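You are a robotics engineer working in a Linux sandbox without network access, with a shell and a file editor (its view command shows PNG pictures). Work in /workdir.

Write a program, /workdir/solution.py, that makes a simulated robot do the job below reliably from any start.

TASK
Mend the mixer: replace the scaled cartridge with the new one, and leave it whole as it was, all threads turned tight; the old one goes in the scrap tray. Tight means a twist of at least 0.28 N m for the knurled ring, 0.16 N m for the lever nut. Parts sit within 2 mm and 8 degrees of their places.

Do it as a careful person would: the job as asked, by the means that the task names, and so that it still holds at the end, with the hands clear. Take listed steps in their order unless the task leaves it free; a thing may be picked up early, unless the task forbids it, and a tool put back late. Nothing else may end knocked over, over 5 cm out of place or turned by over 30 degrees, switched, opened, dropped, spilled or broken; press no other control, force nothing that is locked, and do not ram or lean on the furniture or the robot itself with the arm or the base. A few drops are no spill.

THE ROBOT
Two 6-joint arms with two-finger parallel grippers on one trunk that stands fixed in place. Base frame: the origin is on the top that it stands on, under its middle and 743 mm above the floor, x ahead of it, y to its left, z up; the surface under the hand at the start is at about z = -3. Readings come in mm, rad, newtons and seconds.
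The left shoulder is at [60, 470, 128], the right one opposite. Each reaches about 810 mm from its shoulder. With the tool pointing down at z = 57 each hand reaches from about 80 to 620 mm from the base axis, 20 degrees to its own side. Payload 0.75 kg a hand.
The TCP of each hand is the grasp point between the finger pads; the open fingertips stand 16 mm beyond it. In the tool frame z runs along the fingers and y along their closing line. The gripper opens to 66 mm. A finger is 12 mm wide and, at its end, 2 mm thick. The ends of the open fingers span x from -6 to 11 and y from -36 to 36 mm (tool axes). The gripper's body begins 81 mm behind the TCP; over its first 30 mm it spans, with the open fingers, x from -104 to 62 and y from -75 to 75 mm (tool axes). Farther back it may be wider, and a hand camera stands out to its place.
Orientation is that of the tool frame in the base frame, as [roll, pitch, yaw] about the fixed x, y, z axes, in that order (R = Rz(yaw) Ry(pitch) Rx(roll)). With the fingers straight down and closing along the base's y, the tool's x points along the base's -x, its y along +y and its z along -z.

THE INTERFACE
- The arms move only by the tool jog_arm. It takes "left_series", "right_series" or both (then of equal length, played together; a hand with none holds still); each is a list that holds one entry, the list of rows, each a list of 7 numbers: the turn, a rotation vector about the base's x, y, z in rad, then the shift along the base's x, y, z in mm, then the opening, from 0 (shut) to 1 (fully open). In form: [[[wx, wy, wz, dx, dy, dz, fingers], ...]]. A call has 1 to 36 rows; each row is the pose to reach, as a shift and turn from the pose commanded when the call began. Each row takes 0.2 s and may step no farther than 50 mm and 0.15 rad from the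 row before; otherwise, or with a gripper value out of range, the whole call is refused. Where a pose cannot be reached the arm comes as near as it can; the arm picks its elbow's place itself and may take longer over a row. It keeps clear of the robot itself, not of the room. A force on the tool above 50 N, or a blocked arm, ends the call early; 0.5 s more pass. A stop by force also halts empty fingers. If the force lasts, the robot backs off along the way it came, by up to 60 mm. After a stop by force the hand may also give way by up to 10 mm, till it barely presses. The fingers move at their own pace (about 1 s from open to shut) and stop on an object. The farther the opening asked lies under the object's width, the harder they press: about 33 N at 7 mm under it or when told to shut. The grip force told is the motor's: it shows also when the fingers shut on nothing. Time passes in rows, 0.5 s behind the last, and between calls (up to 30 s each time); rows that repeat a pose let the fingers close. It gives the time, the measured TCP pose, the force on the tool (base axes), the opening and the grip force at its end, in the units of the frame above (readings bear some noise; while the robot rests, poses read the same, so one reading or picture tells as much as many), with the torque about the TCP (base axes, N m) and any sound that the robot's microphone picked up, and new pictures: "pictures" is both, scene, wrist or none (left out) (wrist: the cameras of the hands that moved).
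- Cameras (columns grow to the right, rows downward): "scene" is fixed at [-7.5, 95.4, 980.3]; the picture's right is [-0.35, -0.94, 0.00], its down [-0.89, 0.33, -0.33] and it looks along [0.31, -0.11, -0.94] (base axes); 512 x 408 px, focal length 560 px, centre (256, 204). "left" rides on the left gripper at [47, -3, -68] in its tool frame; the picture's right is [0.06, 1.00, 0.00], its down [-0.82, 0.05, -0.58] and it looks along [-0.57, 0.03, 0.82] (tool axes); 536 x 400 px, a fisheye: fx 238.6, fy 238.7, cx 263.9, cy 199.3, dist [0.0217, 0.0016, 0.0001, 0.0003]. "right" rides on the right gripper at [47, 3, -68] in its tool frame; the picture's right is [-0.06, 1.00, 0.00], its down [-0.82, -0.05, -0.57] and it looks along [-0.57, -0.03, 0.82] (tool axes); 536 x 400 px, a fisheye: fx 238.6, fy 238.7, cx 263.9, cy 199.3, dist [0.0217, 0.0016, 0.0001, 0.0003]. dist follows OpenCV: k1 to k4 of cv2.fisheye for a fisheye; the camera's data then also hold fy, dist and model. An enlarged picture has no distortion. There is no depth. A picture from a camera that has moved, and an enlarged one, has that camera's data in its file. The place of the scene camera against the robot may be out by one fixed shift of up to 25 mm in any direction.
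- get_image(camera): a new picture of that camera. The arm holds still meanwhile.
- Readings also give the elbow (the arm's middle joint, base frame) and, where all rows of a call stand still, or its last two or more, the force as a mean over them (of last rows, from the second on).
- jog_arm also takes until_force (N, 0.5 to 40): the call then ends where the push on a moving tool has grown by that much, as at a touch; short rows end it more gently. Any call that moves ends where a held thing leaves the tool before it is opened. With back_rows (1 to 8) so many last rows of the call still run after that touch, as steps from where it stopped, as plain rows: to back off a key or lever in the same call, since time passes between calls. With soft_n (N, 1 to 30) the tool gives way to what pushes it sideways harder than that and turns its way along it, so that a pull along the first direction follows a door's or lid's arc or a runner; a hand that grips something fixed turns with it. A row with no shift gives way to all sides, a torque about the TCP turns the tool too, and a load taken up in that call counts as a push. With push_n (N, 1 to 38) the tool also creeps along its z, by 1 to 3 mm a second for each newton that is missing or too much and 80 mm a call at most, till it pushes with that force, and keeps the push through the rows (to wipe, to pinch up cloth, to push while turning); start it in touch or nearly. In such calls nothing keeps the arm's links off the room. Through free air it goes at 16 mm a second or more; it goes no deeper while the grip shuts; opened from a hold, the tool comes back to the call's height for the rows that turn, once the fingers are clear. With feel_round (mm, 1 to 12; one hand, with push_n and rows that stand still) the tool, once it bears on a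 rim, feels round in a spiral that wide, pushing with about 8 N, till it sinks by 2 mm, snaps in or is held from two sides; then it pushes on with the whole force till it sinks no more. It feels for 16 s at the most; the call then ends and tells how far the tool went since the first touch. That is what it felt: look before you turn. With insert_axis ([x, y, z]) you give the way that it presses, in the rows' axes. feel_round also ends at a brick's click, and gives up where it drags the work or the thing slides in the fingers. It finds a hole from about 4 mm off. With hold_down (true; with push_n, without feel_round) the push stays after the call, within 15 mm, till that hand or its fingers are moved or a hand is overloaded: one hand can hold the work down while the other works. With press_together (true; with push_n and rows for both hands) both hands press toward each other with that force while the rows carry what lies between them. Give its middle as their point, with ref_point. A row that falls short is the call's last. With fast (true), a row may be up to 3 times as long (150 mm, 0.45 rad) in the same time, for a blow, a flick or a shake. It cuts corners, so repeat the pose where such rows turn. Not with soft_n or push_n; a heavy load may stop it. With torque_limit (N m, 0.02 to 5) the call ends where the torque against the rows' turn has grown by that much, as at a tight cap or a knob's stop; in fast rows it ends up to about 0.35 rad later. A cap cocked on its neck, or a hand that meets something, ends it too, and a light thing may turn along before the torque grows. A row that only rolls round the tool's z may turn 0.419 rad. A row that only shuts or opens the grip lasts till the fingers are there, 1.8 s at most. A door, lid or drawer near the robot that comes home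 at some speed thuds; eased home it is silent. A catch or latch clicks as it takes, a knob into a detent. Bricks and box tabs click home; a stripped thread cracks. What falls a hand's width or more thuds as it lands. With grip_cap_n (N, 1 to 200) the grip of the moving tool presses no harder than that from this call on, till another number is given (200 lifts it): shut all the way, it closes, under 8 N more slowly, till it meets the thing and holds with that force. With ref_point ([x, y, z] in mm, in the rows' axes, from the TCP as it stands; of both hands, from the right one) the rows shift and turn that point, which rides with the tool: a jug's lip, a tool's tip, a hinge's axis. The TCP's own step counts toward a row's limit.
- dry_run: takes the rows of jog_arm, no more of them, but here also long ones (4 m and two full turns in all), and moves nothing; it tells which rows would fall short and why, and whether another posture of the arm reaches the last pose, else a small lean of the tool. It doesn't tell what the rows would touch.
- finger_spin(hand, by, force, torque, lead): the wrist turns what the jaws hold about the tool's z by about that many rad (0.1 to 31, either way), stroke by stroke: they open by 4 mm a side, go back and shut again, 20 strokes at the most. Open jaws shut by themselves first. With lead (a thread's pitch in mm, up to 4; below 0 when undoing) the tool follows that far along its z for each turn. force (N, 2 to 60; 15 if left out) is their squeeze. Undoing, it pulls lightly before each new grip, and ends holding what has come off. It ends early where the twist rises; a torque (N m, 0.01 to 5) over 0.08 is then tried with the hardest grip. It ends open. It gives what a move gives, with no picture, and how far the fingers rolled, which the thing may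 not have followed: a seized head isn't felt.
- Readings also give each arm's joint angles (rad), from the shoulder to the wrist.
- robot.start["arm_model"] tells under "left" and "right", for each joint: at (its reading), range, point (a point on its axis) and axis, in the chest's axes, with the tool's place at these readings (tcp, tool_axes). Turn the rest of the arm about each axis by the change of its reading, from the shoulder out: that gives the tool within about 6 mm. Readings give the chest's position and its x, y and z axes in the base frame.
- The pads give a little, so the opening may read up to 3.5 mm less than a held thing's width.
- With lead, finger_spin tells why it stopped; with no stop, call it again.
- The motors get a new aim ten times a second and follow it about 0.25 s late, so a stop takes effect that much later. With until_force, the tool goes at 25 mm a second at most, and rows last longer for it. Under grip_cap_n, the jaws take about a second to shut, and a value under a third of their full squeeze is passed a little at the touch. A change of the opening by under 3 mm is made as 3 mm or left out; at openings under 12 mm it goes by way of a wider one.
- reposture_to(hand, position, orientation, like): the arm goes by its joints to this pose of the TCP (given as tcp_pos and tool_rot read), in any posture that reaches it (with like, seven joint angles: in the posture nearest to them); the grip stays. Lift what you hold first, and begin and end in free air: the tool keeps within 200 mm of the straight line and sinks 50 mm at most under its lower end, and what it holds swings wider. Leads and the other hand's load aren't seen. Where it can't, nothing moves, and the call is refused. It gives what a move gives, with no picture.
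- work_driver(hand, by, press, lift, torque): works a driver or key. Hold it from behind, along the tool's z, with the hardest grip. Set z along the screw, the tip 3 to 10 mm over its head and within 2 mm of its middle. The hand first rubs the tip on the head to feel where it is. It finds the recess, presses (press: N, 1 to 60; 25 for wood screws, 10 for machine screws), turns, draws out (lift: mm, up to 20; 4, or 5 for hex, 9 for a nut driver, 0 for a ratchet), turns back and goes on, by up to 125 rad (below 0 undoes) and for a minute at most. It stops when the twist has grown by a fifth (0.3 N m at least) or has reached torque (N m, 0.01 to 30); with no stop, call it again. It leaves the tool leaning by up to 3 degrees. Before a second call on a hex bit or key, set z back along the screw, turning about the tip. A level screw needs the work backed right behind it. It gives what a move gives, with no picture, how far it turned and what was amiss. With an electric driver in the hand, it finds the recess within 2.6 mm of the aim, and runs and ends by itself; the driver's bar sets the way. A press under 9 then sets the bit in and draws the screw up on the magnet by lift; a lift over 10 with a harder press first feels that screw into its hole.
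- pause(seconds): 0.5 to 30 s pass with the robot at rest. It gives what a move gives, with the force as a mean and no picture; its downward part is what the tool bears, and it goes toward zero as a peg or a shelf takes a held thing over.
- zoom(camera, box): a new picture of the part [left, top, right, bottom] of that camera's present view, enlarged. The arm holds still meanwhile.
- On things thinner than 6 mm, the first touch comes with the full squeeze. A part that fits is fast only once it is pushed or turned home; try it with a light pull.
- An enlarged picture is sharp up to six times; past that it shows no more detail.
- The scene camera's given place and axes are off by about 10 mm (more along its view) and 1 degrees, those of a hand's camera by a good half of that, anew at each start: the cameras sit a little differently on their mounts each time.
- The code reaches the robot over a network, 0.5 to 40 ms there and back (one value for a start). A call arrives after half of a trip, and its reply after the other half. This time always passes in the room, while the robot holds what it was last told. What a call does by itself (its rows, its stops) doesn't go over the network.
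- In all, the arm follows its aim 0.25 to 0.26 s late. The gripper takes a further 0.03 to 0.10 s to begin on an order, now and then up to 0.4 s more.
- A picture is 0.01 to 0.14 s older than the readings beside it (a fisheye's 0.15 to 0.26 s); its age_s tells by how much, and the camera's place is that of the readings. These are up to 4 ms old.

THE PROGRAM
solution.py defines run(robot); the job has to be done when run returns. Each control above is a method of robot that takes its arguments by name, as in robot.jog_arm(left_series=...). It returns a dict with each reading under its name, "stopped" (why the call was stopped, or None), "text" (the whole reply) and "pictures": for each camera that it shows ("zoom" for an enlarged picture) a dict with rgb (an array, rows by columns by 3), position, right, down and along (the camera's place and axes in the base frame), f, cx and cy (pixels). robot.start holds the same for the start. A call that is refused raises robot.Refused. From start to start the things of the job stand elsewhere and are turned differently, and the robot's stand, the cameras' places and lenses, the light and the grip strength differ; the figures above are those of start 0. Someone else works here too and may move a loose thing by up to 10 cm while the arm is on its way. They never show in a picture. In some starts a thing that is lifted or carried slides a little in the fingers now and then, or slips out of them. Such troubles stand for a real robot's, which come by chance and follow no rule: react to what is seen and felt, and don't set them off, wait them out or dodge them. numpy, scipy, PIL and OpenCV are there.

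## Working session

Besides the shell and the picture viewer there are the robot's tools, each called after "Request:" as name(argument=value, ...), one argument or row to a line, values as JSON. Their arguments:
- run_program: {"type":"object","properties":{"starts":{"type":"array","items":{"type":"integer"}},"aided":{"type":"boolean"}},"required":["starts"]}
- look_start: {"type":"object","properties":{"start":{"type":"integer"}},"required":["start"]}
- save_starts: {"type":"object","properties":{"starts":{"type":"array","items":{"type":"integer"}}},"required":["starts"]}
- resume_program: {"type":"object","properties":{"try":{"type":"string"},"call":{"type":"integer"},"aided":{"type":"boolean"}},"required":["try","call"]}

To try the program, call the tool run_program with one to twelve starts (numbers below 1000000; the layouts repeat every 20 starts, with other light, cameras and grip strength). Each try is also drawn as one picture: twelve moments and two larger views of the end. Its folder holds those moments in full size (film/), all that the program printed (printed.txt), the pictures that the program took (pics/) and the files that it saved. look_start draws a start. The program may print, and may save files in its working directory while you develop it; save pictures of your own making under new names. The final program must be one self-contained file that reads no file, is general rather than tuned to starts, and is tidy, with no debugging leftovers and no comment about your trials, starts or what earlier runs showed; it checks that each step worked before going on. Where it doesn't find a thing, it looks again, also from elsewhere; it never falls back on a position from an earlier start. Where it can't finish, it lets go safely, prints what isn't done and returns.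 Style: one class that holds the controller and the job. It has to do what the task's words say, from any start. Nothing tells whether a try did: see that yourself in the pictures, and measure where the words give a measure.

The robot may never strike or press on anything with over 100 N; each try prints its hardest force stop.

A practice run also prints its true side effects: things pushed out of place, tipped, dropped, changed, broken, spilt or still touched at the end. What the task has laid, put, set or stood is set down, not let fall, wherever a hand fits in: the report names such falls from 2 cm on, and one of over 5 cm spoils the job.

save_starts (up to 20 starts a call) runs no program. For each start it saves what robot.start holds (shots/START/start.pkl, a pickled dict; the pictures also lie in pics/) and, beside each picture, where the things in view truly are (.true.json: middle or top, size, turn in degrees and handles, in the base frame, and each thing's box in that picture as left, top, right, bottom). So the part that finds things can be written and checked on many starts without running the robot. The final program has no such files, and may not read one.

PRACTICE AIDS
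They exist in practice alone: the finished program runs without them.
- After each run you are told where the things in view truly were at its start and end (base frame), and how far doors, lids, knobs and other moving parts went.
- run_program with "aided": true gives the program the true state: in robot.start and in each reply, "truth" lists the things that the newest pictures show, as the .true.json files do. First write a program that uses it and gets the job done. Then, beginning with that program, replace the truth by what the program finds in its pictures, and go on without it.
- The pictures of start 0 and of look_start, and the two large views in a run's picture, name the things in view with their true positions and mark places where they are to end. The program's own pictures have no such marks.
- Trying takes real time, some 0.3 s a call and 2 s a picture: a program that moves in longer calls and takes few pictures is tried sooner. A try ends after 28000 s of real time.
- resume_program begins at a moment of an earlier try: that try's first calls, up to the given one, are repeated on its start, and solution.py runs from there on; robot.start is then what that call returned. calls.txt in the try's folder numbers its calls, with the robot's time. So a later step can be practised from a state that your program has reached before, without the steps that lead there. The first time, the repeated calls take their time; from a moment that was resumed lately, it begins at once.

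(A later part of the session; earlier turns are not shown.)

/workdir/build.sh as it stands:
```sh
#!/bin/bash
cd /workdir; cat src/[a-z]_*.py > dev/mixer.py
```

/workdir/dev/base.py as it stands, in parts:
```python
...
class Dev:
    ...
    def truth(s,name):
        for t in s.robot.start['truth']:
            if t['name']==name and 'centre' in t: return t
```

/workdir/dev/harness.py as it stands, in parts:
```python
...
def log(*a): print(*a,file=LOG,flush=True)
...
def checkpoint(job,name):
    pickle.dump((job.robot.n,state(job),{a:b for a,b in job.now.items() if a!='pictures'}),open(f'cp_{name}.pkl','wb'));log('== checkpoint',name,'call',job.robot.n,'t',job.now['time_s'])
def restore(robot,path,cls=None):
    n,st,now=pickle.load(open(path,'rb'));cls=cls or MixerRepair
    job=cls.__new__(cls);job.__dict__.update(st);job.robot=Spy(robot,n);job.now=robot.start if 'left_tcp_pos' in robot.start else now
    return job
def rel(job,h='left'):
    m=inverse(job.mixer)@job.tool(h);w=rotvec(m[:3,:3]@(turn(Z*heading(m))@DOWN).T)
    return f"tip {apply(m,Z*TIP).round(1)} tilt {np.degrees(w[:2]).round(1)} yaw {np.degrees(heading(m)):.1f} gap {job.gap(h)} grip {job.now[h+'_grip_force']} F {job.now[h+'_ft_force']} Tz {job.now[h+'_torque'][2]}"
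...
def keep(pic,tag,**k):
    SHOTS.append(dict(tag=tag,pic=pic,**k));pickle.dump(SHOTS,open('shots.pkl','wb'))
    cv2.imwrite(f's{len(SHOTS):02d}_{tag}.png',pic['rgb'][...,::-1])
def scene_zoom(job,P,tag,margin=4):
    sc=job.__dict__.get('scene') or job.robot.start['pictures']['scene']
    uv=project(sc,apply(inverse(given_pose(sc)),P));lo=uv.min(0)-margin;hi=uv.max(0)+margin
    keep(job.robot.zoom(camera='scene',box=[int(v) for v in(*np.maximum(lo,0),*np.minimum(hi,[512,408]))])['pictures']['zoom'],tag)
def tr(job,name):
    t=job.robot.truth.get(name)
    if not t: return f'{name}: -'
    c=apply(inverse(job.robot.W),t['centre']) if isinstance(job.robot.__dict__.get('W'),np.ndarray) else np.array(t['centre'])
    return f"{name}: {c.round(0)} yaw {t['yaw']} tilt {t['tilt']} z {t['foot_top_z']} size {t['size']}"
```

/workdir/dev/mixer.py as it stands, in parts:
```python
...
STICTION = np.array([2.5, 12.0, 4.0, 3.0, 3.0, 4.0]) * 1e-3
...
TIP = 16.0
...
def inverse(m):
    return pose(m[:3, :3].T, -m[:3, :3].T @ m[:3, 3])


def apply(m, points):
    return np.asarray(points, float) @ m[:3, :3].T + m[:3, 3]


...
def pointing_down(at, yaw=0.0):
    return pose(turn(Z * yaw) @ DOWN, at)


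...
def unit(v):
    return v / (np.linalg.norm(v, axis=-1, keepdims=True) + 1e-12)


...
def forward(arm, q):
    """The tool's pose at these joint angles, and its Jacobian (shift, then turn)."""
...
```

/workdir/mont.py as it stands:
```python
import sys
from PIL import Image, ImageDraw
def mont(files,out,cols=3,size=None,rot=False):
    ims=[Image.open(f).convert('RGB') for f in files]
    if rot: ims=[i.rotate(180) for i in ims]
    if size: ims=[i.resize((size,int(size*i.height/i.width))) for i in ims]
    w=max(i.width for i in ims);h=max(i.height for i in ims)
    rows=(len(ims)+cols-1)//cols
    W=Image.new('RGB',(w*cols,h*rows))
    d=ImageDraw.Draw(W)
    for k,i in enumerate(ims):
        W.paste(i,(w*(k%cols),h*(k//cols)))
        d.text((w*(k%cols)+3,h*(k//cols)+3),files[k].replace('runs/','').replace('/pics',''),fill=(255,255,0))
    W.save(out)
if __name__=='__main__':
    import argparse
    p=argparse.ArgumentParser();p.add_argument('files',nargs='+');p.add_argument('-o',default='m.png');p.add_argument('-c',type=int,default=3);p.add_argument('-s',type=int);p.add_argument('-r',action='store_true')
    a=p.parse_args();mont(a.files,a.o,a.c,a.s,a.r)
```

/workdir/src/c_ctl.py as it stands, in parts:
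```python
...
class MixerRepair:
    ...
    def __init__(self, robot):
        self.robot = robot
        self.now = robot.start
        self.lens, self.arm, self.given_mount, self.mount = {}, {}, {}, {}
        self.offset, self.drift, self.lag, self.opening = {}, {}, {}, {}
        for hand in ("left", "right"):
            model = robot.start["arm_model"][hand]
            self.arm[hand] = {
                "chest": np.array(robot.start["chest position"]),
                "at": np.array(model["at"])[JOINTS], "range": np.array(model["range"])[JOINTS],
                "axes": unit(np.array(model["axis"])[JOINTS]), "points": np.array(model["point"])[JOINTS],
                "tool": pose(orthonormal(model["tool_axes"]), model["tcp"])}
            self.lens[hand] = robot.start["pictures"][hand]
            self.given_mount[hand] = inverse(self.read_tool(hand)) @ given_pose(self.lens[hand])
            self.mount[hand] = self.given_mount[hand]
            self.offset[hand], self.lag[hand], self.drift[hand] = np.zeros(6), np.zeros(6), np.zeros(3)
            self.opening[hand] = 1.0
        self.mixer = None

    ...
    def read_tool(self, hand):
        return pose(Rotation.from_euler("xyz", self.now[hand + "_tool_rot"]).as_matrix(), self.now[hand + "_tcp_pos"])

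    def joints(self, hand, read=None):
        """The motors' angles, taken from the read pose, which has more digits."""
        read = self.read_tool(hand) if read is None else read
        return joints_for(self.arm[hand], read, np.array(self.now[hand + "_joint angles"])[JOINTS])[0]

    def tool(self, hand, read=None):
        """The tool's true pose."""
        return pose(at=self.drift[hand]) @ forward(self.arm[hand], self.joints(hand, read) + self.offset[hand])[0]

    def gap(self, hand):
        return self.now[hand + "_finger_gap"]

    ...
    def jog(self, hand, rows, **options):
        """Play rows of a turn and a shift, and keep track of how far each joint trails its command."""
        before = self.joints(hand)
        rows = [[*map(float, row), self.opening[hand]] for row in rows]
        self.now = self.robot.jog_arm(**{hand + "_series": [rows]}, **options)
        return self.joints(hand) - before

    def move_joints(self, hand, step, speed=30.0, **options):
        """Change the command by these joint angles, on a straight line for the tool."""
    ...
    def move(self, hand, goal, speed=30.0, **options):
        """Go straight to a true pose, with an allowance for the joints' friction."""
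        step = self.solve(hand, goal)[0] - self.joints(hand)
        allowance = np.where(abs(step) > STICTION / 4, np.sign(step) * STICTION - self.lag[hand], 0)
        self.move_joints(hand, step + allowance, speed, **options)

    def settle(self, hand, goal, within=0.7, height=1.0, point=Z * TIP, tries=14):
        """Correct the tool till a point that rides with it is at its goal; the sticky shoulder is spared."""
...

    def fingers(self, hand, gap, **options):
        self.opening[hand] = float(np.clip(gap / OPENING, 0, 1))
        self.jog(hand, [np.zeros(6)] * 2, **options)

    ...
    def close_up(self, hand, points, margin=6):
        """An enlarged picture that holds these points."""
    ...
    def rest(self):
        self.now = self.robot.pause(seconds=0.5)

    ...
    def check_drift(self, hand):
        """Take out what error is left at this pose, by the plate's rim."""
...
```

View /workdir/m.png

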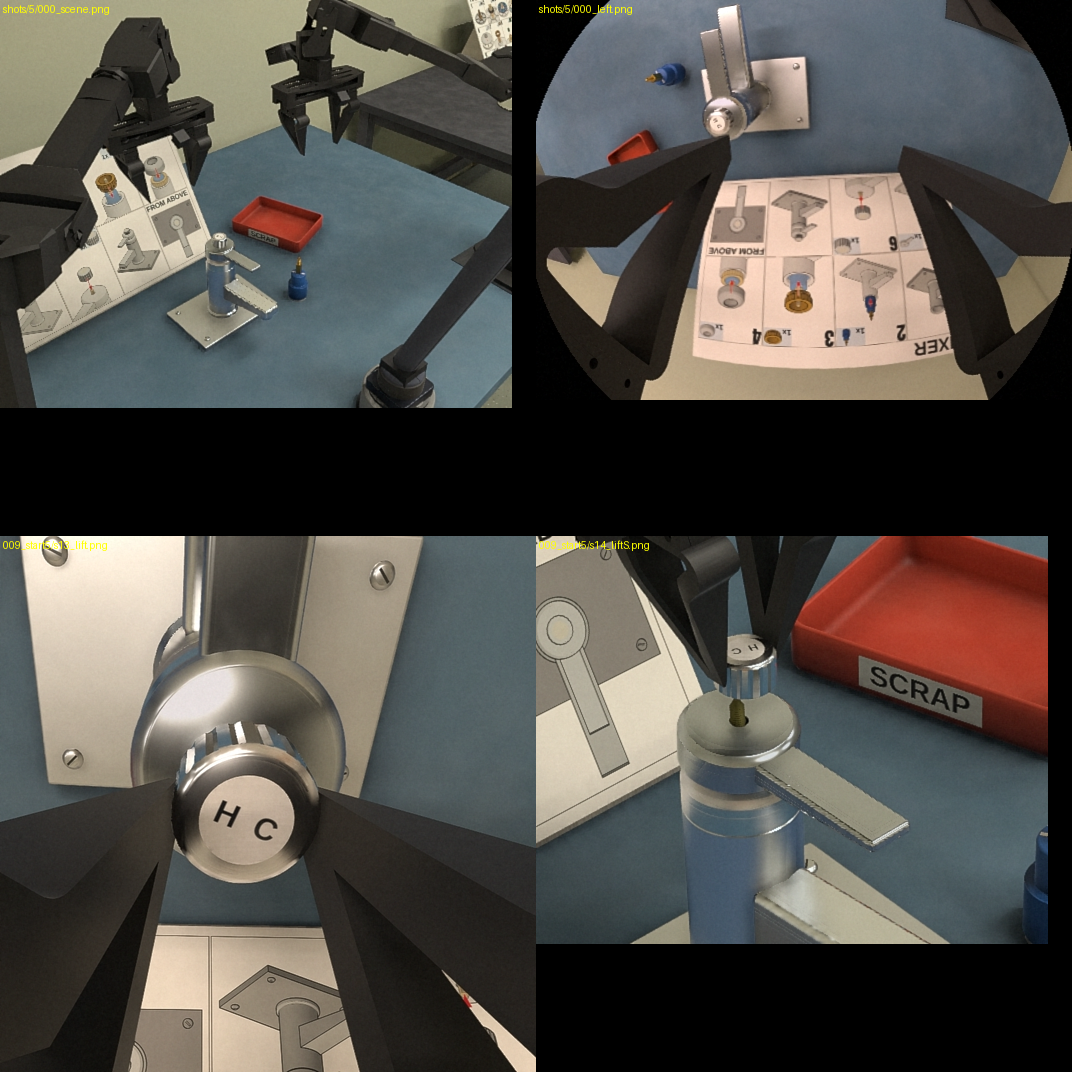

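```bash
cd /workdir && cat > solution.py <<'EOF'
import sys; sys.path.insert(0,'/workdir/dev')
from harness import *
def run(robot):
    job=restore(robot,'/workdir/runs/009_start5/cp_nutoff.pkl');h='left';R=job.robot
    job.scene=pickle.load(open('/workdir/shots/5/start.pkl','rb'))['pictures']['scene']
    def at(x,y,z,yaw=0): return job.mixer@pointing_down([x,y,z+TIP],yaw)
    def box(x,y,z0,z1,r=35): return apply(job.mixer,[[x+a,y+b,z] for a in(-r,r) for b in(-r,r) for z in(z0,z1)])
    def look(tag,x=0,y=0,z0=90,z1=200,r=35):
        job.rest()
        keep(job.close_up(h,apply(job.tool(h),[[x,y,z] for x in(-30,30) for y in(-35,35) for z in(0,50)])),tag,tool=job.tool(h),mixer=job.mixer);scene_zoom(job,box(x,y,z0,z1,r),tag+'S')
    def down(x,y,z):
        job.move(h,at(x,y,z+15));job.settle(h,at(x,y,z+8),1.5,2);log('above',rel(job))
        job.move(h,at(x,y,z-2),speed=4);log('down',rel(job))
        job.move_joints(h,np.zeros(6));log('down2',rel(job))
    job.move(h,at(0,0,200));job.move(h,at(20,130,200));log(rel(job))
    down(20,130,4);job.fingers(h,50);log('open',rel(job));job.move(h,at(20,130,50));look('nutpark',20,130,0,60);log(tr(job,'lever nut'))
    job.move(h,at(20,130,200));job.fingers(h,66);job.move(h,at(0,0,180));look('nonut');job.check_drift(h);log('drift',job.drift[h])
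    job.settle(h,at(0,0,160));job.move(h,at(0,0,134),speed=8);job.settle(h,at(0,0,134));log('at lever',rel(job));look('lever0')
    job.fingers(h,0,grip_cap_n=200);log('grip',rel(job));look('lever1');log(tr(job,'mixer lever'))
    job.move(h,at(0,0,185),speed=6);log('lift',rel(job));look('lever2');log(tr(job,'mixer lever'),tr(job,'dome cover'))
    checkpoint(job,'leveroff')
    job.move(h,at(0,0,200));job.move(h,at(-40,200,200));log(rel(job))
    down(-40,200,4);job.fingers(h,66);log('open',rel(job));job.move(h,at(-40,200,60));look('leverpark',-60,200,0,60,60);log(tr(job,'mixer lever'))
    job.move(h,at(-40,200,200));job.move(h,at(0,0,170));look('dome');job.check_drift(h);log('drift',job.drift[h]);log(tr(job,'dome cover'),tr(job,'scaled cartridge'))
    job.settle(h,at(0,0,140));job.move(h,at(0,0,112),speed=8);job.settle(h,at(0,0,112));log('at dome',rel(job));look('dome0')
    job.fingers(h,0,grip_cap_n=200);log('grip',rel(job))
    job.move(h,at(0,0,185),speed=6);log('lift',rel(job));look('dome2');log(tr(job,'dome cover'))
    checkpoint(job,'domeoff')
    log({k:v for k,v in R.truth.items()})
EOF
```

```text
(no output)
```

Request:
resume_program(
  try="009_start5",
  call=128,
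  aided=true,
)

```text
start 5: the program ran to its end; ended at 199 s after 81 calls; force stops 0; side effects: mixer dome is still touched; picture: runs/010_start5/film.png
truly, at the start (base frame, mm): new cartridge middle [273.0, -53.0, 42.0], turned -56.0 degrees; mixer lever middle [288.0, 76.0, 139.0], turned -85.0 degrees; dome cover middle [321.0, 79.0, 117.0], turned -85.0 degrees; lever nut middle [321.0, 79.0, 153.0], turned 29.0 degrees; scrap tray top [459.0, -159.0, 3.0], turned -158.0 degrees; leaflet middle [547.0, 210.0, 131.0], turned -84.0 degrees; scrap tray middle [459.0, -159.0, 14.0], turned -158.0 degrees
truly, at the end (base frame, mm): new cartridge middle [273.0, -53.0, 42.0], turned -56.0 degrees; mixer lever middle [230.0, 273.0, 9.0], turned -85.0 degrees; knurled ring middle [321.0, 79.0, 109.0], turned 30.0 degrees; dome cover middle [321.0, 77.0, 191.0], turned -85.0 degrees; lever nut middle [325.0, 210.0, 6.0], turned 75.0 degrees; scaled cartridge middle [321.0, 79.0, 112.0], turned -85.0 degrees; scrap tray top [459.0, -159.0, 3.0], turned -158.0 degrees; leaflet middle [547.0, 210.0, 131.0], turned -84.0 degrees; scrap tray middle [459.0, -159.0, 14.0], turned -158.0 degrees
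```

```bash
cd /workdir && cat runs/010_start5/log.txt; python3 mont.py runs/010_start5/s*.png -c 6 -s 330
```

```text
tip [ 21.3 130.1 206. ] tilt [-0.9 -0.6] yaw -0.3 gap 22.8 grip 31.1 F [4.9, -6.0, 2.2] Tz 0.04
above tip [ 20.4 129.2  12.8] tilt [-0.4 -0.4] yaw -0.1 gap 22.8 grip 31.0 F [-0.5, 0.2, 3.0] Tz 0.04
down tip [ 22.1 129.3   3.3] tilt [-0.4 -0.4] yaw -0.1 gap 22.8 grip 30.5 F [-0.3, -0.6, 9.4] Tz 0.0
down2 tip [ 22.1 129.3   3.3] tilt [-0.4 -0.4] yaw -0.1 gap 22.8 grip 31.2 F [-2.1, 1.3, 8.6] Tz 0.04
open tip [ 21.5 130.    1.2] tilt [-0.2 -0.3] yaw -0.1 gap 49.8 grip 0.0 F [1.5, -1.6, 1.7] Tz 0.0
lever nut: [325. 210.   6.] yaw 75.0 tilt 0 z [-1.0, 13.0] size [24.0, 24.0, 15.0]
drift [-0.03  0.34  0.66]
at lever tip [  0.   -0.2 135. ] tilt [-0.1 -0.2] yaw -0.0 gap 65.8 grip 0.0 F [-4.7, 7.2, -2.5] Tz 0.02
grip tip [  0.3  -0.4 134.7] tilt [ 0.2 -0. ] yaw 0.1 gap 47.4 grip 31.0 F [-5.8, 9.4, -0.2] Tz 0.0
mixer lever: [288.  76. 137.] yaw -85.0 tilt 4 z [123.0, 152.0] size [48.0, 113.0, 22.0]
lift tip [  0.2  -0.6 181.6] tilt [0.2 0.3] yaw 0.1 gap 47.4 grip 30.8 F [-0.5, 0.0, -5.3] Tz 0.0
mixer lever: [288.  75. 185.] yaw -85.0 tilt 4 z [170.0, 199.0] size [48.0, 113.0, 22.0] dome cover: [321.  79. 117.] yaw -85.0 tilt 0 z [107.0, 128.0] size [48.0, 48.0, 21.0]
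== checkpoint leveroff call 167 t 164.0
tip [-39.9 199.4 214.1] tilt [-1.4 -1.1] yaw 0.1 gap 47.4 grip 30.5 F [3.4, -4.4, 1.3] Tz 0.03
above tip [-39.9 199.6  12.2] tilt [-0.   0.1] yaw -0.5 gap 47.4 grip 31.2 F [0.8, -1.2, 2.2] Tz 0.02
down tip [-39.8 199.8   3.7] tilt [0.1 0.1] yaw 0.0 gap 47.4 grip 31.3 F [-1.2, 1.7, 14.8] Tz 0.05
down2 tip [-39.8 199.8   3.7] tilt [0.1 0.1] yaw 0.0 gap 47.4 grip 31.0 F [-1.5, -0.4, 15.4] Tz 0.08
open tip [-40.3 200.8   0.4] tilt [0.3 0.1] yaw 0.4 gap 66.0 grip 0.1 F [1.5, -0.4, 2.8] Tz 0.02
mixer lever: [230. 273.   9.] yaw -85.0 tilt 0 z [-1.0, 20.0] size [48.0, 113.0, 22.0]
drift [-0.12  0.22  0.18]
dome cover: [321.  79. 117.] yaw -85.0 tilt 0 z [107.0, 128.0] size [48.0, 48.0, 21.0] scaled cartridge: [321.  79. 112.] yaw -85.0 tilt 0 z [69.0, 156.0] size [35.0, 35.0, 87.0]
at dome tip [ -0.6   0.  111.6] tilt [-0.  -0.1] yaw -0.1 gap 66.0 grip 0.0 F [-1.6, 3.2, -0.5] Tz 0.02
grip tip [ -0.3  -0.5 111.8] tilt [-0.1 -0.1] yaw -0.1 gap 47.0 grip 30.9 F [-4.3, 5.3, 0.3] Tz -0.02
lift tip [ -0.2  -1.3 185. ] tilt [0.  0.2] yaw -0.2 gap 47.0 grip 30.8 F [-0.9, -0.1, -4.6] Tz 0.03
dome cover: [321.  77. 191.] yaw -85.0 tilt 0 z [180.0, 201.0] size [48.0, 48.0, 21.0]
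== checkpoint domeoff call 209 t 198.9
{'new cartridge': {'name': 'new cartridge', 'centre': [273.0, -53.0, 42.0], 'size': [35.0, 35.0, 87.0], 'yaw': -56.0, 'tilt': 0, 'foot_top_z': [-1.0, 85.0]}, 'mixer lever': {'name': 'mixer lever', 'centre': [230.0, 273.0, 9.0], 'size': [48.0, 113.0, 22.0], 'yaw': -85.0, 'tilt': 0, 'foot_top_z': [-1.0, 20.0]}, 'dome cover': {'name': 'dome cover', 'centre': [321.0, 77.0, 191.0], 'size': [48.0, 48.0, 21.0], 'yaw': -85.0, 'tilt': 0, 'foot_top_z': [180.0, 201.0]}, 'lever nut': {'name': 'lever nut', 'centre': [325.0, 210.0, 6.0], 'size': [24.0, 24.0, 15.0], 'yaw': 75.0, 'tilt': 0, 'foot_top_z': [-1.0, 13.0]}, 'scaled cartridge': {'name': 'scaled cartridge', 'centre': [321.0, 79.0, 112.0], 'size': [35.0, 35.0, 87.0], 'yaw': -85.0, 'tilt': 0, 'foot_top_z': [69.0, 156.0]}, 'leaflet': {'name': 'leaflet', 'centre': [547.0, 210.0, 131.0], 'size': [420.0, 193.0, 265.0], 'yaw': -84.0, 'tilt': 0, 'foot_top_z': [-1.0, 264.0]}, 'scrap tray': {'name': 'scrap tray', 'centre': [459.0, -159.0, 14.0], 'size': [160.0, 120.0, 30.0], 'yaw': -158.0, 'tilt': 0, 'foot_top_z': [-1.0, 29.0]}, 'knurled ring': {'name': 'knurled ring', 'centre': [321.0, 79.0, 109.0], 'size': [41.0, 41.0, 18.0], 'yaw': 30.0, 'tilt': 0, 'foot_top_z': [100.0, 118.0]}}
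```

View /workdir/m.png

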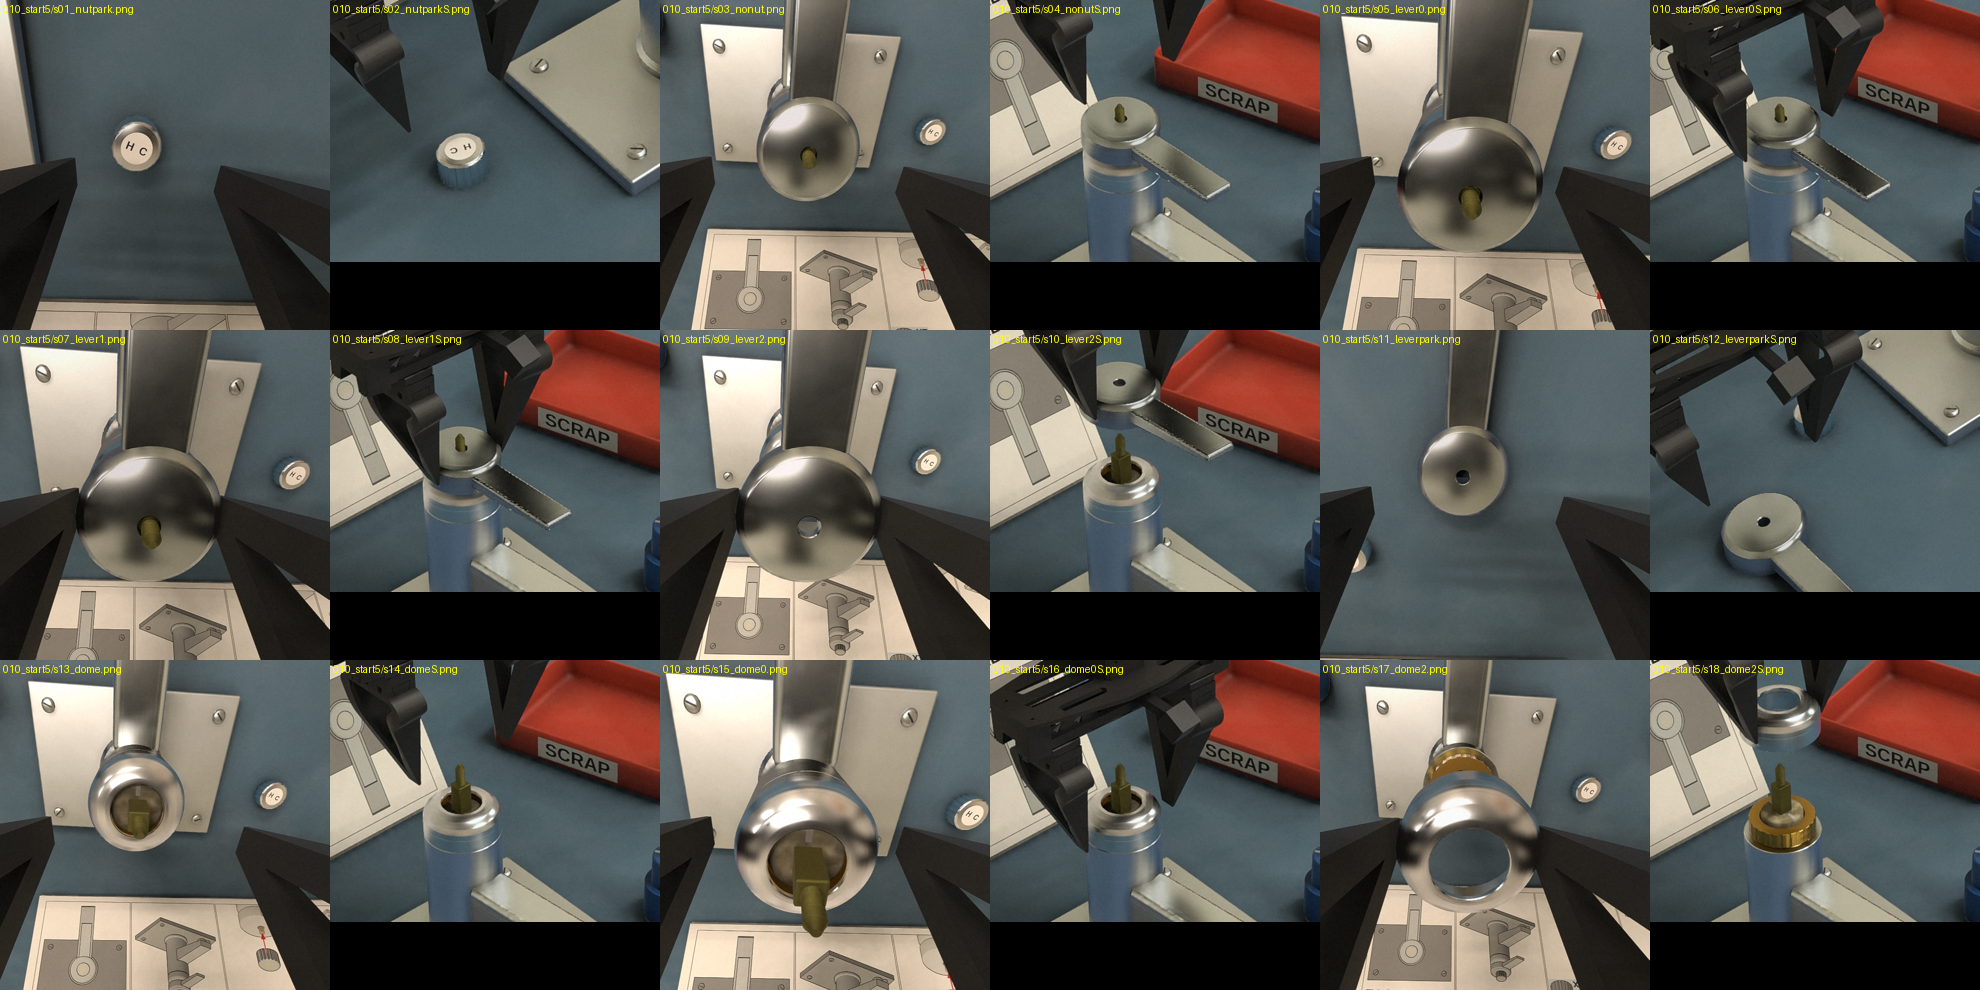

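```bash
cd /workdir && cut -c1-150 runs/009_start5/log.txt | grep -v '^back\|^set\|^first'
```

```text
grip tip [  0.2   0.1 149.5] tilt [-0.1 -0.1] yaw 153.8 gap 22.7 grip 31.0 F [5.4, -8.7, 1.5] Tz -0.03 54.3
turned tip [  0.2   0.1 150.6] tilt [0.5 2.1] yaw 79.8 gap 22.9 grip 31.5 F [5.8, -9.0, 3.0] Tz 0.0 57.9
lever nut: [321.  79. 154.] yaw -46.0 tilt 0 z [146.0, 161.0] size [24.0, 24.0, 15.0] mixer lever: [288.  76. 137.] yaw -85.0 tilt 4 z [123.0, 152.0] 
grip tip [  0.   -0.  150.7] tilt [0.2 0. ] yaw 153.7 gap 23.0 grip 31.0 F [6.8, -9.8, 2.2] Tz 0.01 64.8
turned tip [ -0.1  -0.  151.9] tilt [0.6 2.1] yaw 79.7 gap 23.0 grip 30.7 F [6.9, -10.3, 2.2] Tz 0.0 68.5
lever nut: [321.  79. 155.] yaw -120.0 tilt 0 z [147.0, 162.0] size [24.0, 24.0, 15.0] mixer lever: [288.  76. 137.] yaw -85.0 tilt 5 z [121.0, 153.0]
grip tip [ -0.2   0.  151.1] tilt [0.  0.3] yaw 153.6 gap 22.8 grip 30.7 F [3.6, -6.8, 0.2] Tz -0.02 76.1
turned tip [ -0.2   0.2 152.2] tilt [0.9 2.7] yaw 79.7 gap 22.9 grip 31.4 F [3.5, -6.0, 0.0] Tz 0.0 79.7
lever nut: [321.  79. 155.] yaw 164.0 tilt 0 z [148.0, 163.0] size [24.0, 24.0, 15.0] mixer lever: [288.  76. 137.] yaw -85.0 tilt 5 z [121.0, 153.0] 
grip tip [  1.3  -0.7 154.2] tilt [-0.3  0. ] yaw 154.0 gap 23.0 grip 31.3 F [3.1, -4.1, -0.8] Tz 0.01 95.2
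turned tip [ -0.4  -1.3 155.2] tilt [0.5 1.7] yaw 79.9 gap 23.0 grip 31.3 F [5.0, -8.0, 3.5] Tz 0.03 98.8
lever nut: [321.  79. 156.] yaw 89.0 tilt 0 z [149.0, 164.0] size [24.0, 24.0, 15.0] mixer lever: [288.  76. 137.] yaw -85.0 tilt 5 z [121.0, 153.0] s
grip tip [  0.1   0.1 153.3] tilt [-0.2 -0.3] yaw 153.9 gap 22.8 grip 30.6 F [5.8, -9.3, 1.0] Tz 0.05 107.2
turned tip [  0.1  -0.3 154.4] tilt [0.5 2. ] yaw 79.9 gap 22.8 grip 30.5 F [5.8, -8.1, 2.5] Tz 0.0 110.8
lever nut: [321.  79. 157.] yaw 14.0 tilt 0 z [149.0, 164.0] size [24.0, 24.0, 15.0] mixer lever: [288.  76. 137.] yaw -85.0 tilt 5 z [121.0, 153.0] s
grip tip [ -0.1  -0.2 152.6] tilt [-0.3 -0.3] yaw 153.5 gap 22.9 grip 31.2 F [6.5, -7.8, 1.7] Tz -0.02 119.0
turned tip [ -0.3  -0.3 152.6] tilt [0.6 2. ] yaw 77.3 gap 23.2 grip 31.2 F [4.6, -5.8, 1.0] Tz -0.39 122.7
lever nut: [321.  79. 157.] yaw -69.0 tilt 0 z [149.0, 164.0] size [24.0, 24.0, 15.0] mixer lever: [288.  76. 137.] yaw -85.0 tilt 5 z [121.0, 153.0] 
lift tip [  2.2  -1.1 169.6] tilt [1.  0.4] yaw 0.4 gap 22.8 grip 31.5 F [1.0, -2.4, -2.1] Tz -0.04
lever nut: [317.  77. 172.] yaw 76.0 tilt 1 z [164.0, 180.0] size [24.0, 24.0, 15.0] mixer lever: [288.  77. 137.] yaw -85.0 tilt 5 z [121.0, 153.0] s
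== checkpoint nutoff call 128 t 133.1
```

```bash
cd /workdir && python3 - <<'EOF'
import re
s=open('src/c_ctl.py').read()
s=s.replace('''    def fingers(self, hand, gap, **options):''','''    def roll(self, hand, angle, rise=0.0, step=0.4, **options):
        """Turn the last joint alone, anticlockwise from above; a free roll also shows how the command sags."""
        before = self.read_tool(hand)[:3, 2]
        axis = -unit(forward(self.arm[hand], self.joints(hand) + self.lag[hand])[0][:3, 2] + self.sag[hand])
        count = int(np.ceil(abs(angle) / step))
        moved = self.jog(hand, [np.r_[axis * angle, Z * rise] * (k + 1) / count for k in range(count)], **options)
        if self.now[hand + "_grip_force"] < 3 and 1.5 < abs(angle) < 5.2:
            wander = complex(*(self.read_tool(hand)[:2, 2] - before[:2])) / (np.exp(1j * angle) - 1)
            self.sag[hand] = self.sag[hand] + [wander.real, wander.imag, 0]
        self.lag[hand][5] = np.sign(moved[5]) * STICTION[5]
        return moved[5] * np.sign(self.arm[hand]["axes"][5, 2])

    def fingers(self, hand, gap, **options):''')
s=s.replace("self.offset, self.drift, self.lag, self.opening = {}, {}, {}, {}","self.offset, self.drift, self.lag, self.sag, self.opening = {}, {}, {}, {}, {}")
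s=s.replace("            self.opening[hand] = 1.0","            self.sag[hand], self.opening[hand] = np.zeros(3), 1.0")
open('src/c_ctl.py','w').write(s)
EOF
./build.sh
cat >> dev/harness.py <<'EOF'
class Lab:
    """Helpers for hand experiments in the mixer's frame."""
    def __init__(s,job,start,h='left'):
        s.job=job;s.h=h;job.scene=pickle.load(open(f'/workdir/shots/{start}/start.pkl','rb'))['pictures']['scene']
        job.__dict__.setdefault('sag',{'left':np.zeros(3),'right':np.zeros(3)})
    def at(s,x,y,z,yaw=0): return s.job.mixer@pointing_down([x,y,z+TIP],yaw)
    def box(s,x,y,z0,z1,r=35): return apply(s.job.mixer,[[x+a,y+b,z] for a in(-r,r) for b in(-r,r) for z in(z0,z1)])
    def look(s,tag,x=0,y=0,z0=90,z1=200,r=35,scene=True):
        job,h=s.job,s.h;job.rest()
        keep(job.close_up(h,apply(job.tool(h),[[x,y,z] for x in(-30,30) for y in(-35,35) for z in(0,50)])),tag,tool=job.tool(h),mixer=job.mixer,gap=job.gap(h),truth=copy.deepcopy(job.robot.truth))
        if scene: scene_zoom(job,s.box(x,y,z0,z1,r),tag+'S')
    def down(s,x,y,z,yaw=0):
        job,h=s.job,s.h
        job.move(h,s.at(x,y,z+15,yaw));job.settle(h,s.at(x,y,z+8,yaw),1.5,2)
        job.move(h,s.at(x,y,z-1,yaw),speed=4);log('down',rel(job))
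EOF
cat > solution.py <<'EOF'
import sys; sys.path.insert(0,'/workdir/dev')
from harness import *
def run(robot):
    job=restore(robot,'/workdir/runs/010_start5/cp_domeoff.pkl');h='left';R=job.robot
    L=Lab(job,5);at,look,down=L.at,L.look,L.down
    job.move(h,at(0,0,200));job.move(h,at(-80,130,200));down(-80,130,3.5);job.fingers(h,66);job.move(h,at(-80,130,60));look('domepark',-80,130,0,60)
    job.move(h,at(-80,130,200));job.move(h,at(0,0,170));look('ring');job.check_drift(h);log('drift',job.drift[h]);log(tr(job,'knurled ring'))
    job.settle(h,at(0,0,140));look('ring1');job.roll(h,-3.6);log('back',rel(job),job.sag[h])
    job.move(h,at(0,0,111,-3.6),speed=8);job.fingers(h,52)
    checkpoint(job,'ring')
    z=111
    for i in range(7):
        job.settle(h,at(0,0,z,-3.6));log('set',rel(job))
        job.fingers(h,0,grip_cap_n=200);log('grip',rel(job),job.now['time_s'])
        job.roll(h,0.3,4);log('first',rel(job))
        for k in range(2):
            a=job.roll(h,2.35,0.7);log('turned',round(a,2),rel(job),job.now['time_s'])
        job.jog(h,[[0,0,0,0,0,3]]*2);log('pull',rel(job))
        look(f't{i}');log(tr(job,'knurled ring'))
        zz=apply(inverse(job.mixer)@job.tool(h),Z*TIP)[2]
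        if zz>z+5: break
        job.jog(h,[[0,0,0,0,0,-7]]*2);job.fingers(h,52)
        job.roll(h,-5);log('back',rel(job),job.sag[h]);z+=1.0
    checkpoint(job,'ringfree')
EOF
```

```text
(no output)
```

Request:
resume_program(
  try="010_start5",
  call=209,
  aided=true,
)

```text
start 5: the program crashed; ended at 230 s after 36 calls; force stops 0; side effects: mixer ring is still touched; picture: runs/011_start5/film.png
truly, at the start (base frame, mm): new cartridge middle [273.0, -53.0, 42.0], turned -56.0 degrees; mixer lever middle [288.0, 76.0, 139.0], turned -85.0 degrees; dome cover middle [321.0, 79.0, 117.0], turned -85.0 degrees; lever nut middle [321.0, 79.0, 153.0], turned 29.0 degrees; scrap tray top [459.0, -159.0, 3.0], turned -158.0 degrees; leaflet middle [547.0, 210.0, 131.0], turned -84.0 degrees; scrap tray middle [459.0, -159.0, 14.0], turned -158.0 degrees
truly, at the end (base frame, mm): new cartridge middle [273.0, -53.0, 42.0], turned -56.0 degrees; mixer lever middle [230.0, 273.0, 9.0], turned -85.0 degrees; knurled ring middle [321.0, 79.0, 109.0], turned 30.0 degrees; dome cover middle [229.0, 204.0, 9.0], turned -85.0 degrees; lever nut middle [325.0, 210.0, 6.0], turned 75.0 degrees; scaled cartridge middle [321.0, 79.0, 112.0], turned -85.0 degrees; scrap tray top [459.0, -159.0, 3.0], turned -158.0 degrees; leaflet middle [547.0, 210.0, 131.0], turned -84.0 degrees; scrap tray middle [459.0, -159.0, 14.0], turned -158.0 degrees
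Traceback (most recent call last):
  File "solution.py", line 15, in run
    job.roll(h,0.3,4);log('first',rel(job))
    ~~~~~~~~^^^^^^^^^
  File "/workdir/dev/mixer.py", line 443, in roll
    moved = self.jog(hand, [np.r_[axis * angle, Z * rise] * (k + 1) / count for k in range(count)], **options)
  File "/workdir/dev/mixer.py", line 388, in jog
    self.now = self.robot.jog_arm(**{hand + "_series": [rows]}, **options)
               ~~~~~~~~~~~~~~~~~~^^^^^^^^^^^^^^^^^^^^^^^^^^^^^^^^^^^^^^^^^
  File "/workdir/dev/harness.py", line 17, in g
    r=f(**k);s._t(r)
Refused: row 1 steps farther than a row can; nothing moved
```

```bash
cd /workdir && cat runs/011_start5/log.txt; cat > solution.py <<'EOF'
import sys; sys.path.insert(0,'/workdir/dev')
from harness import *
def run(robot):
    job=restore(robot,'/workdir/runs/011_start5/cp_ring.pkl');h='left';R=job.robot
    L=Lab(job,5);at,look,down=L.at,L.look,L.down
    z=111
    for i in range(7):
        job.settle(h,at(0,0,z,-3.6));log('set',rel(job))
        job.fingers(h,0,grip_cap_n=200);log('grip',rel(job),job.now['time_s'])
        job.jog(h,[[0,0,0,0,0,4]]);job.roll(h,0.3);log('first',rel(job))
        for k in range(2):
            a=job.roll(h,2.35,0.7);log('turned',round(a,2),rel(job),job.now['time_s'])
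        job.jog(h,[[0,0,0,0,0,3]]*2);log('pull',rel(job))
        look(f't{i}');log(tr(job,'knurled ring'))
        zz=apply(inverse(job.mixer)@job.tool(h),Z*TIP)[2]
        if zz>z+5: break
        job.jog(h,[[0,0,0,0,0,-7]]*2);job.fingers(h,52)
        job.roll(h,-5);log('back',rel(job),job.sag[h]);z+=1.0
    checkpoint(job,'ringfree')
EOF
grep checkpoint runs/011_start5/log.txt
```

```text
down tip [-80.5 130.6   3.4] tilt [0.2 0. ] yaw -0.0 gap 47.0 grip 30.8 F [-0.7, 1.5, 13.9] Tz -0.04
drift [-0.15  0.13  0.58]
knurled ring: [321.  79. 109.] yaw 30.0 tilt 0 z [100.0, 118.0] size [41.0, 41.0, 18.0]
back tip [  0.7   4.  147.3] tilt [3.1 0.9] yaw 154.7 gap 66.0 grip 0.1 F [-4.2, 6.6, -2.9] Tz -0.04 [ 0.01 -0.02  0.  ]
== checkpoint ring call 235 t 222.3
set tip [  0.1  -0.5 111.7] tilt [-0.3  0.1] yaw 153.5 gap 52.0 grip 0.1 F [5.3, -9.9, 0.8] Tz -0.02
grip tip [ -0.   -0.3 111.6] tilt [-0.3  0.2] yaw 153.5 gap 39.9 grip 30.8 F [5.2, -10.7, 1.4] Tz 0.02 229.6
== checkpoint ring call 235 t 222.3
```

Request:
resume_program(
  try="011_start5",
  call=235,
  aided=true,
)

```text
start 5: the program ran to its end; ended at 311 s after 95 calls; force stops 0; side effects: mixer ring is still touched; picture: runs/012_start5/film.png
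truly, at the start (base frame, mm): new cartridge middle [273.0, -53.0, 42.0], turned -56.0 degrees; mixer lever middle [288.0, 76.0, 139.0], turned -85.0 degrees; dome cover middle [321.0, 79.0, 117.0], turned -85.0 degrees; lever nut middle [321.0, 79.0, 153.0], turned 29.0 degrees; scrap tray top [459.0, -159.0, 3.0], turned -158.0 degrees; leaflet middle [547.0, 210.0, 131.0], turned -84.0 degrees; scrap tray middle [459.0, -159.0, 14.0], turned -158.0 degrees
truly, at the end (base frame, mm): new cartridge middle [273.0, -53.0, 42.0], turned -56.0 degrees; mixer lever middle [230.0, 273.0, 9.0], turned -85.0 degrees; knurled ring middle [320.0, 80.0, 117.0], turned 18.0 degrees; dome cover middle [229.0, 204.0, 9.0], turned -85.0 degrees; lever nut middle [325.0, 210.0, 6.0], turned 75.0 degrees; scaled cartridge middle [321.0, 79.0, 112.0], turned -85.0 degrees; scrap tray top [459.0, -159.0, 3.0], turned -158.0 degrees; leaflet middle [547.0, 210.0, 131.0], turned -84.0 degrees; scrap tray middle [459.0, -159.0, 14.0], turned -158.0 degrees
```

```bash
cd /workdir && cat runs/012_start5/log.txt; python3 mont.py runs/011_start5/s*.png runs/012_start5/s*.png -c 6 -s 330
```

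```text
set tip [ -0.4  -0.4 111.7] tilt [0.4 0.2] yaw 153.7 gap 52.0 grip 0.1 F [-0.9, 0.3, -4.2] Tz 0.03
grip tip [ -0.4  -0.3 111.7] tilt [0.4 0.2] yaw 153.7 gap 39.9 grip 30.6 F [-0.4, 0.0, 0.1] Tz 0.0 227.5
first tip [ -0.4  -0.5 111.8] tilt [0.3 0.3] yaw 170.4 gap 39.9 grip 30.8 F [0.0, -0.1, -10.9] Tz -0.02
turned 2.35 tip [  0.4  -1.1 112.4] tilt [0.7 0.4] yaw -54.8 gap 39.8 grip 30.9 F [-0.6, 1.6, -17.3] Tz -0.04 230.6
turned 2.35 tip [ -0.2  -0.  113.3] tilt [1.1 1. ] yaw 80.1 gap 39.9 grip 30.7 F [0.6, 1.5, -7.7] Tz -0.05 232.5
pull tip [ -0.2  -0.  113.3] tilt [1.1 1. ] yaw 80.3 gap 39.9 grip 30.7 F [0.2, 1.2, -15.4] Tz -0.02
knurled ring: [321.  79. 110.] yaw -44.0 tilt 0 z [101.0, 119.0] size [41.0, 41.0, 18.0]
back tip [  1.3  -2.  116.5] tilt [0.2 0.5] yaw 154.2 gap 51.9 grip 0.0 F [-0.4, 0.0, -1.9] Tz -0.02 [ 0.01 -0.02  0.  ]
set tip [  0.1  -0.4 112.7] tilt [-0.6 -0.3] yaw 153.4 gap 51.9 grip 0.0 F [0.4, -0.3, 1.4] Tz 0.05
grip tip [ -0.1  -0.4 112.7] tilt [-0.5 -0.3] yaw 153.4 gap 40.1 grip 30.6 F [-0.9, 1.6, 1.8] Tz -0.01 250.6
first tip [ -0.   -0.5 112.7] tilt [-0.4 -0.3] yaw 170.0 gap 40.1 grip 30.5 F [-0.3, 0.0, -1.4] Tz -0.05
turned 2.34 tip [  0.3  -0.6 113. ] tilt [-0.4 -0.5] yaw -55.6 gap 40.1 grip 31.3 F [0.3, -2.3, 2.9] Tz 0.01 253.8
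turned 2.36 tip [  0.   -0.3 113.3] tilt [-0.3 -0.5] yaw 79.3 gap 40.1 grip 31.1 F [3.1, -5.4, 5.0] Tz -0.02 255.5
pull tip [  0.   -0.3 113.3] tilt [-0.3 -0.6] yaw 79.6 gap 40.1 grip 31.1 F [2.6, -4.8, 2.2] Tz 0.0
knurled ring: [321.  79. 111.] yaw -118.0 tilt 0 z [102.0, 120.0] size [41.0, 41.0, 18.0]
back tip [ -0.6   2.3 110.2] tilt [ 0.2 -0.4] yaw 153.8 gap 52.1 grip 0.1 F [-3.2, 5.6, -1.3] Tz 0.01 [ 0.02 -0.02  0.  ]
set tip [ -0.2  -0.4 113. ] tilt [-0.1 -0.1] yaw 153.6 gap 52.1 grip 0.0 F [-3.8, 6.2, -1.2] Tz 0.02
grip tip [ -0.5  -0.6 113. ] tilt [-0.2 -0.1] yaw 153.5 gap 39.8 grip 31.1 F [-4.5, 6.0, -0.1] Tz 0.03 266.0
first tip [ -0.5  -0.8 113.1] tilt [-0.   0.1] yaw 169.9 gap 39.8 grip 31.1 F [-4.3, 5.0, -4.9] Tz -0.02
turned 2.35 tip [  0.   -1.1 113.9] tilt [0.2 0.3] yaw -55.5 gap 39.8 grip 31.2 F [-1.6, 3.3, -1.6] Tz -0.05 269.1
turned 2.35 tip [ -0.1  -0.1 114.3] tilt [0.4 0.4] yaw 79.2 gap 39.8 grip 31.1 F [-6.0, 5.1, -2.8] Tz -0.02 270.8
pull tip [ -0.1  -0.1 114.3] tilt [0.4 0.4] yaw 79.4 gap 39.8 grip 31.0 F [-5.5, 5.7, -9.1] Tz -0.04
knurled ring: [321.  79. 112.] yaw 167.0 tilt 0 z [103.0, 121.0] size [41.0, 41.0, 18.0]
back tip [  0.8   1.2 110.8] tilt [0.4 0.7] yaw 153.9 gap 51.8 grip 0.1 F [-3.7, 4.3, -2.5] Tz 0.0 [ 0.03 -0.02  0.  ]
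set tip [  1.   -0.1 115.8] tilt [0.1 0.1] yaw 153.7 gap 51.8 grip 0.0 F [4.7, -5.6, -0.1] Tz 0.0
grip tip [  0.3  -0.9 115.6] tilt [ 0. -0.] yaw 153.8 gap 39.6 grip 31.1 F [2.7, -3.4, -0.1] Tz -0.03 289.1
first tip [  0.4  -0.7 115.6] tilt [-0.1 -0. ] yaw 170.5 gap 39.6 grip 31.1 F [4.2, -6.3, 0.4] Tz -0.04
turned 2.37 tip [ -0.1   0.5 117.7] tilt [ 0.  -1.5] yaw -54.6 gap 39.6 grip 30.9 F [4.7, -7.9, -1.2] Tz 0.0 292.2
turned 2.36 tip [ -0.7  -0.6 118. ] tilt [ 0.2 -2.8] yaw 79.6 gap 39.6 grip 30.9 F [2.8, -6.3, -0.8] Tz 0.0 294.0
pull tip [ -0.6  -0.2 118. ] tilt [ 0.4 -2.8] yaw 79.6 gap 39.6 grip 30.9 F [-0.2, -2.1, -5.0] Tz -0.03
knurled ring: [320.  79. 115.] yaw 92.0 tilt 3 z [104.0, 125.0] size [41.0, 41.0, 18.0]
back tip [  1.   -2.1 116.4] tilt [-0.9 -4.2] yaw 153.9 gap 51.6 grip 0.2 F [2.5, -4.6, -1.2] Tz -0.02 [ 0.01 -0.03  0.  ]
set tip [ -0.1   0.1 115.4] tilt [ 0.1 -0.1] yaw 153.7 gap 51.6 grip 0.0 F [-4.5, 6.2, -1.9] Tz -0.02
grip tip [ -0.1  -0.2 115.4] tilt [0. 0.] yaw 153.8 gap 40.1 grip 30.8 F [-1.7, 3.0, 0.1] Tz 0.03 303.8
first tip [ -0.1  -0.5 117.5] tilt [0. 0.] yaw 170.4 gap 40.1 grip 30.3 F [-0.4, 1.9, -0.3] Tz 0.0
turned 2.34 tip [  0.6  -1.1 117.7] tilt [-0.1  0.9] yaw -55.2 gap 40.1 grip 31.1 F [1.1, -1.8, 0.0] Tz 0.04 307.0
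turned 2.35 tip [  0.2   0.6 118.6] tilt [-0.2  1.7] yaw 79.6 gap 40.1 grip 31.3 F [-3.5, 5.9, -1.5] Tz -0.04 308.9
pull tip [  0.1   0.5 120.2] tilt [-0.   1.9] yaw 79.9 gap 40.1 grip 31.2 F [-4.2, 5.6, -3.4] Tz -0.01
knurled ring: [320.  80. 117.] yaw 18.0 tilt 2 z [107.0, 127.0] size [41.0, 41.0, 18.0]
== checkpoint ringfree call 330 t 310.8
```

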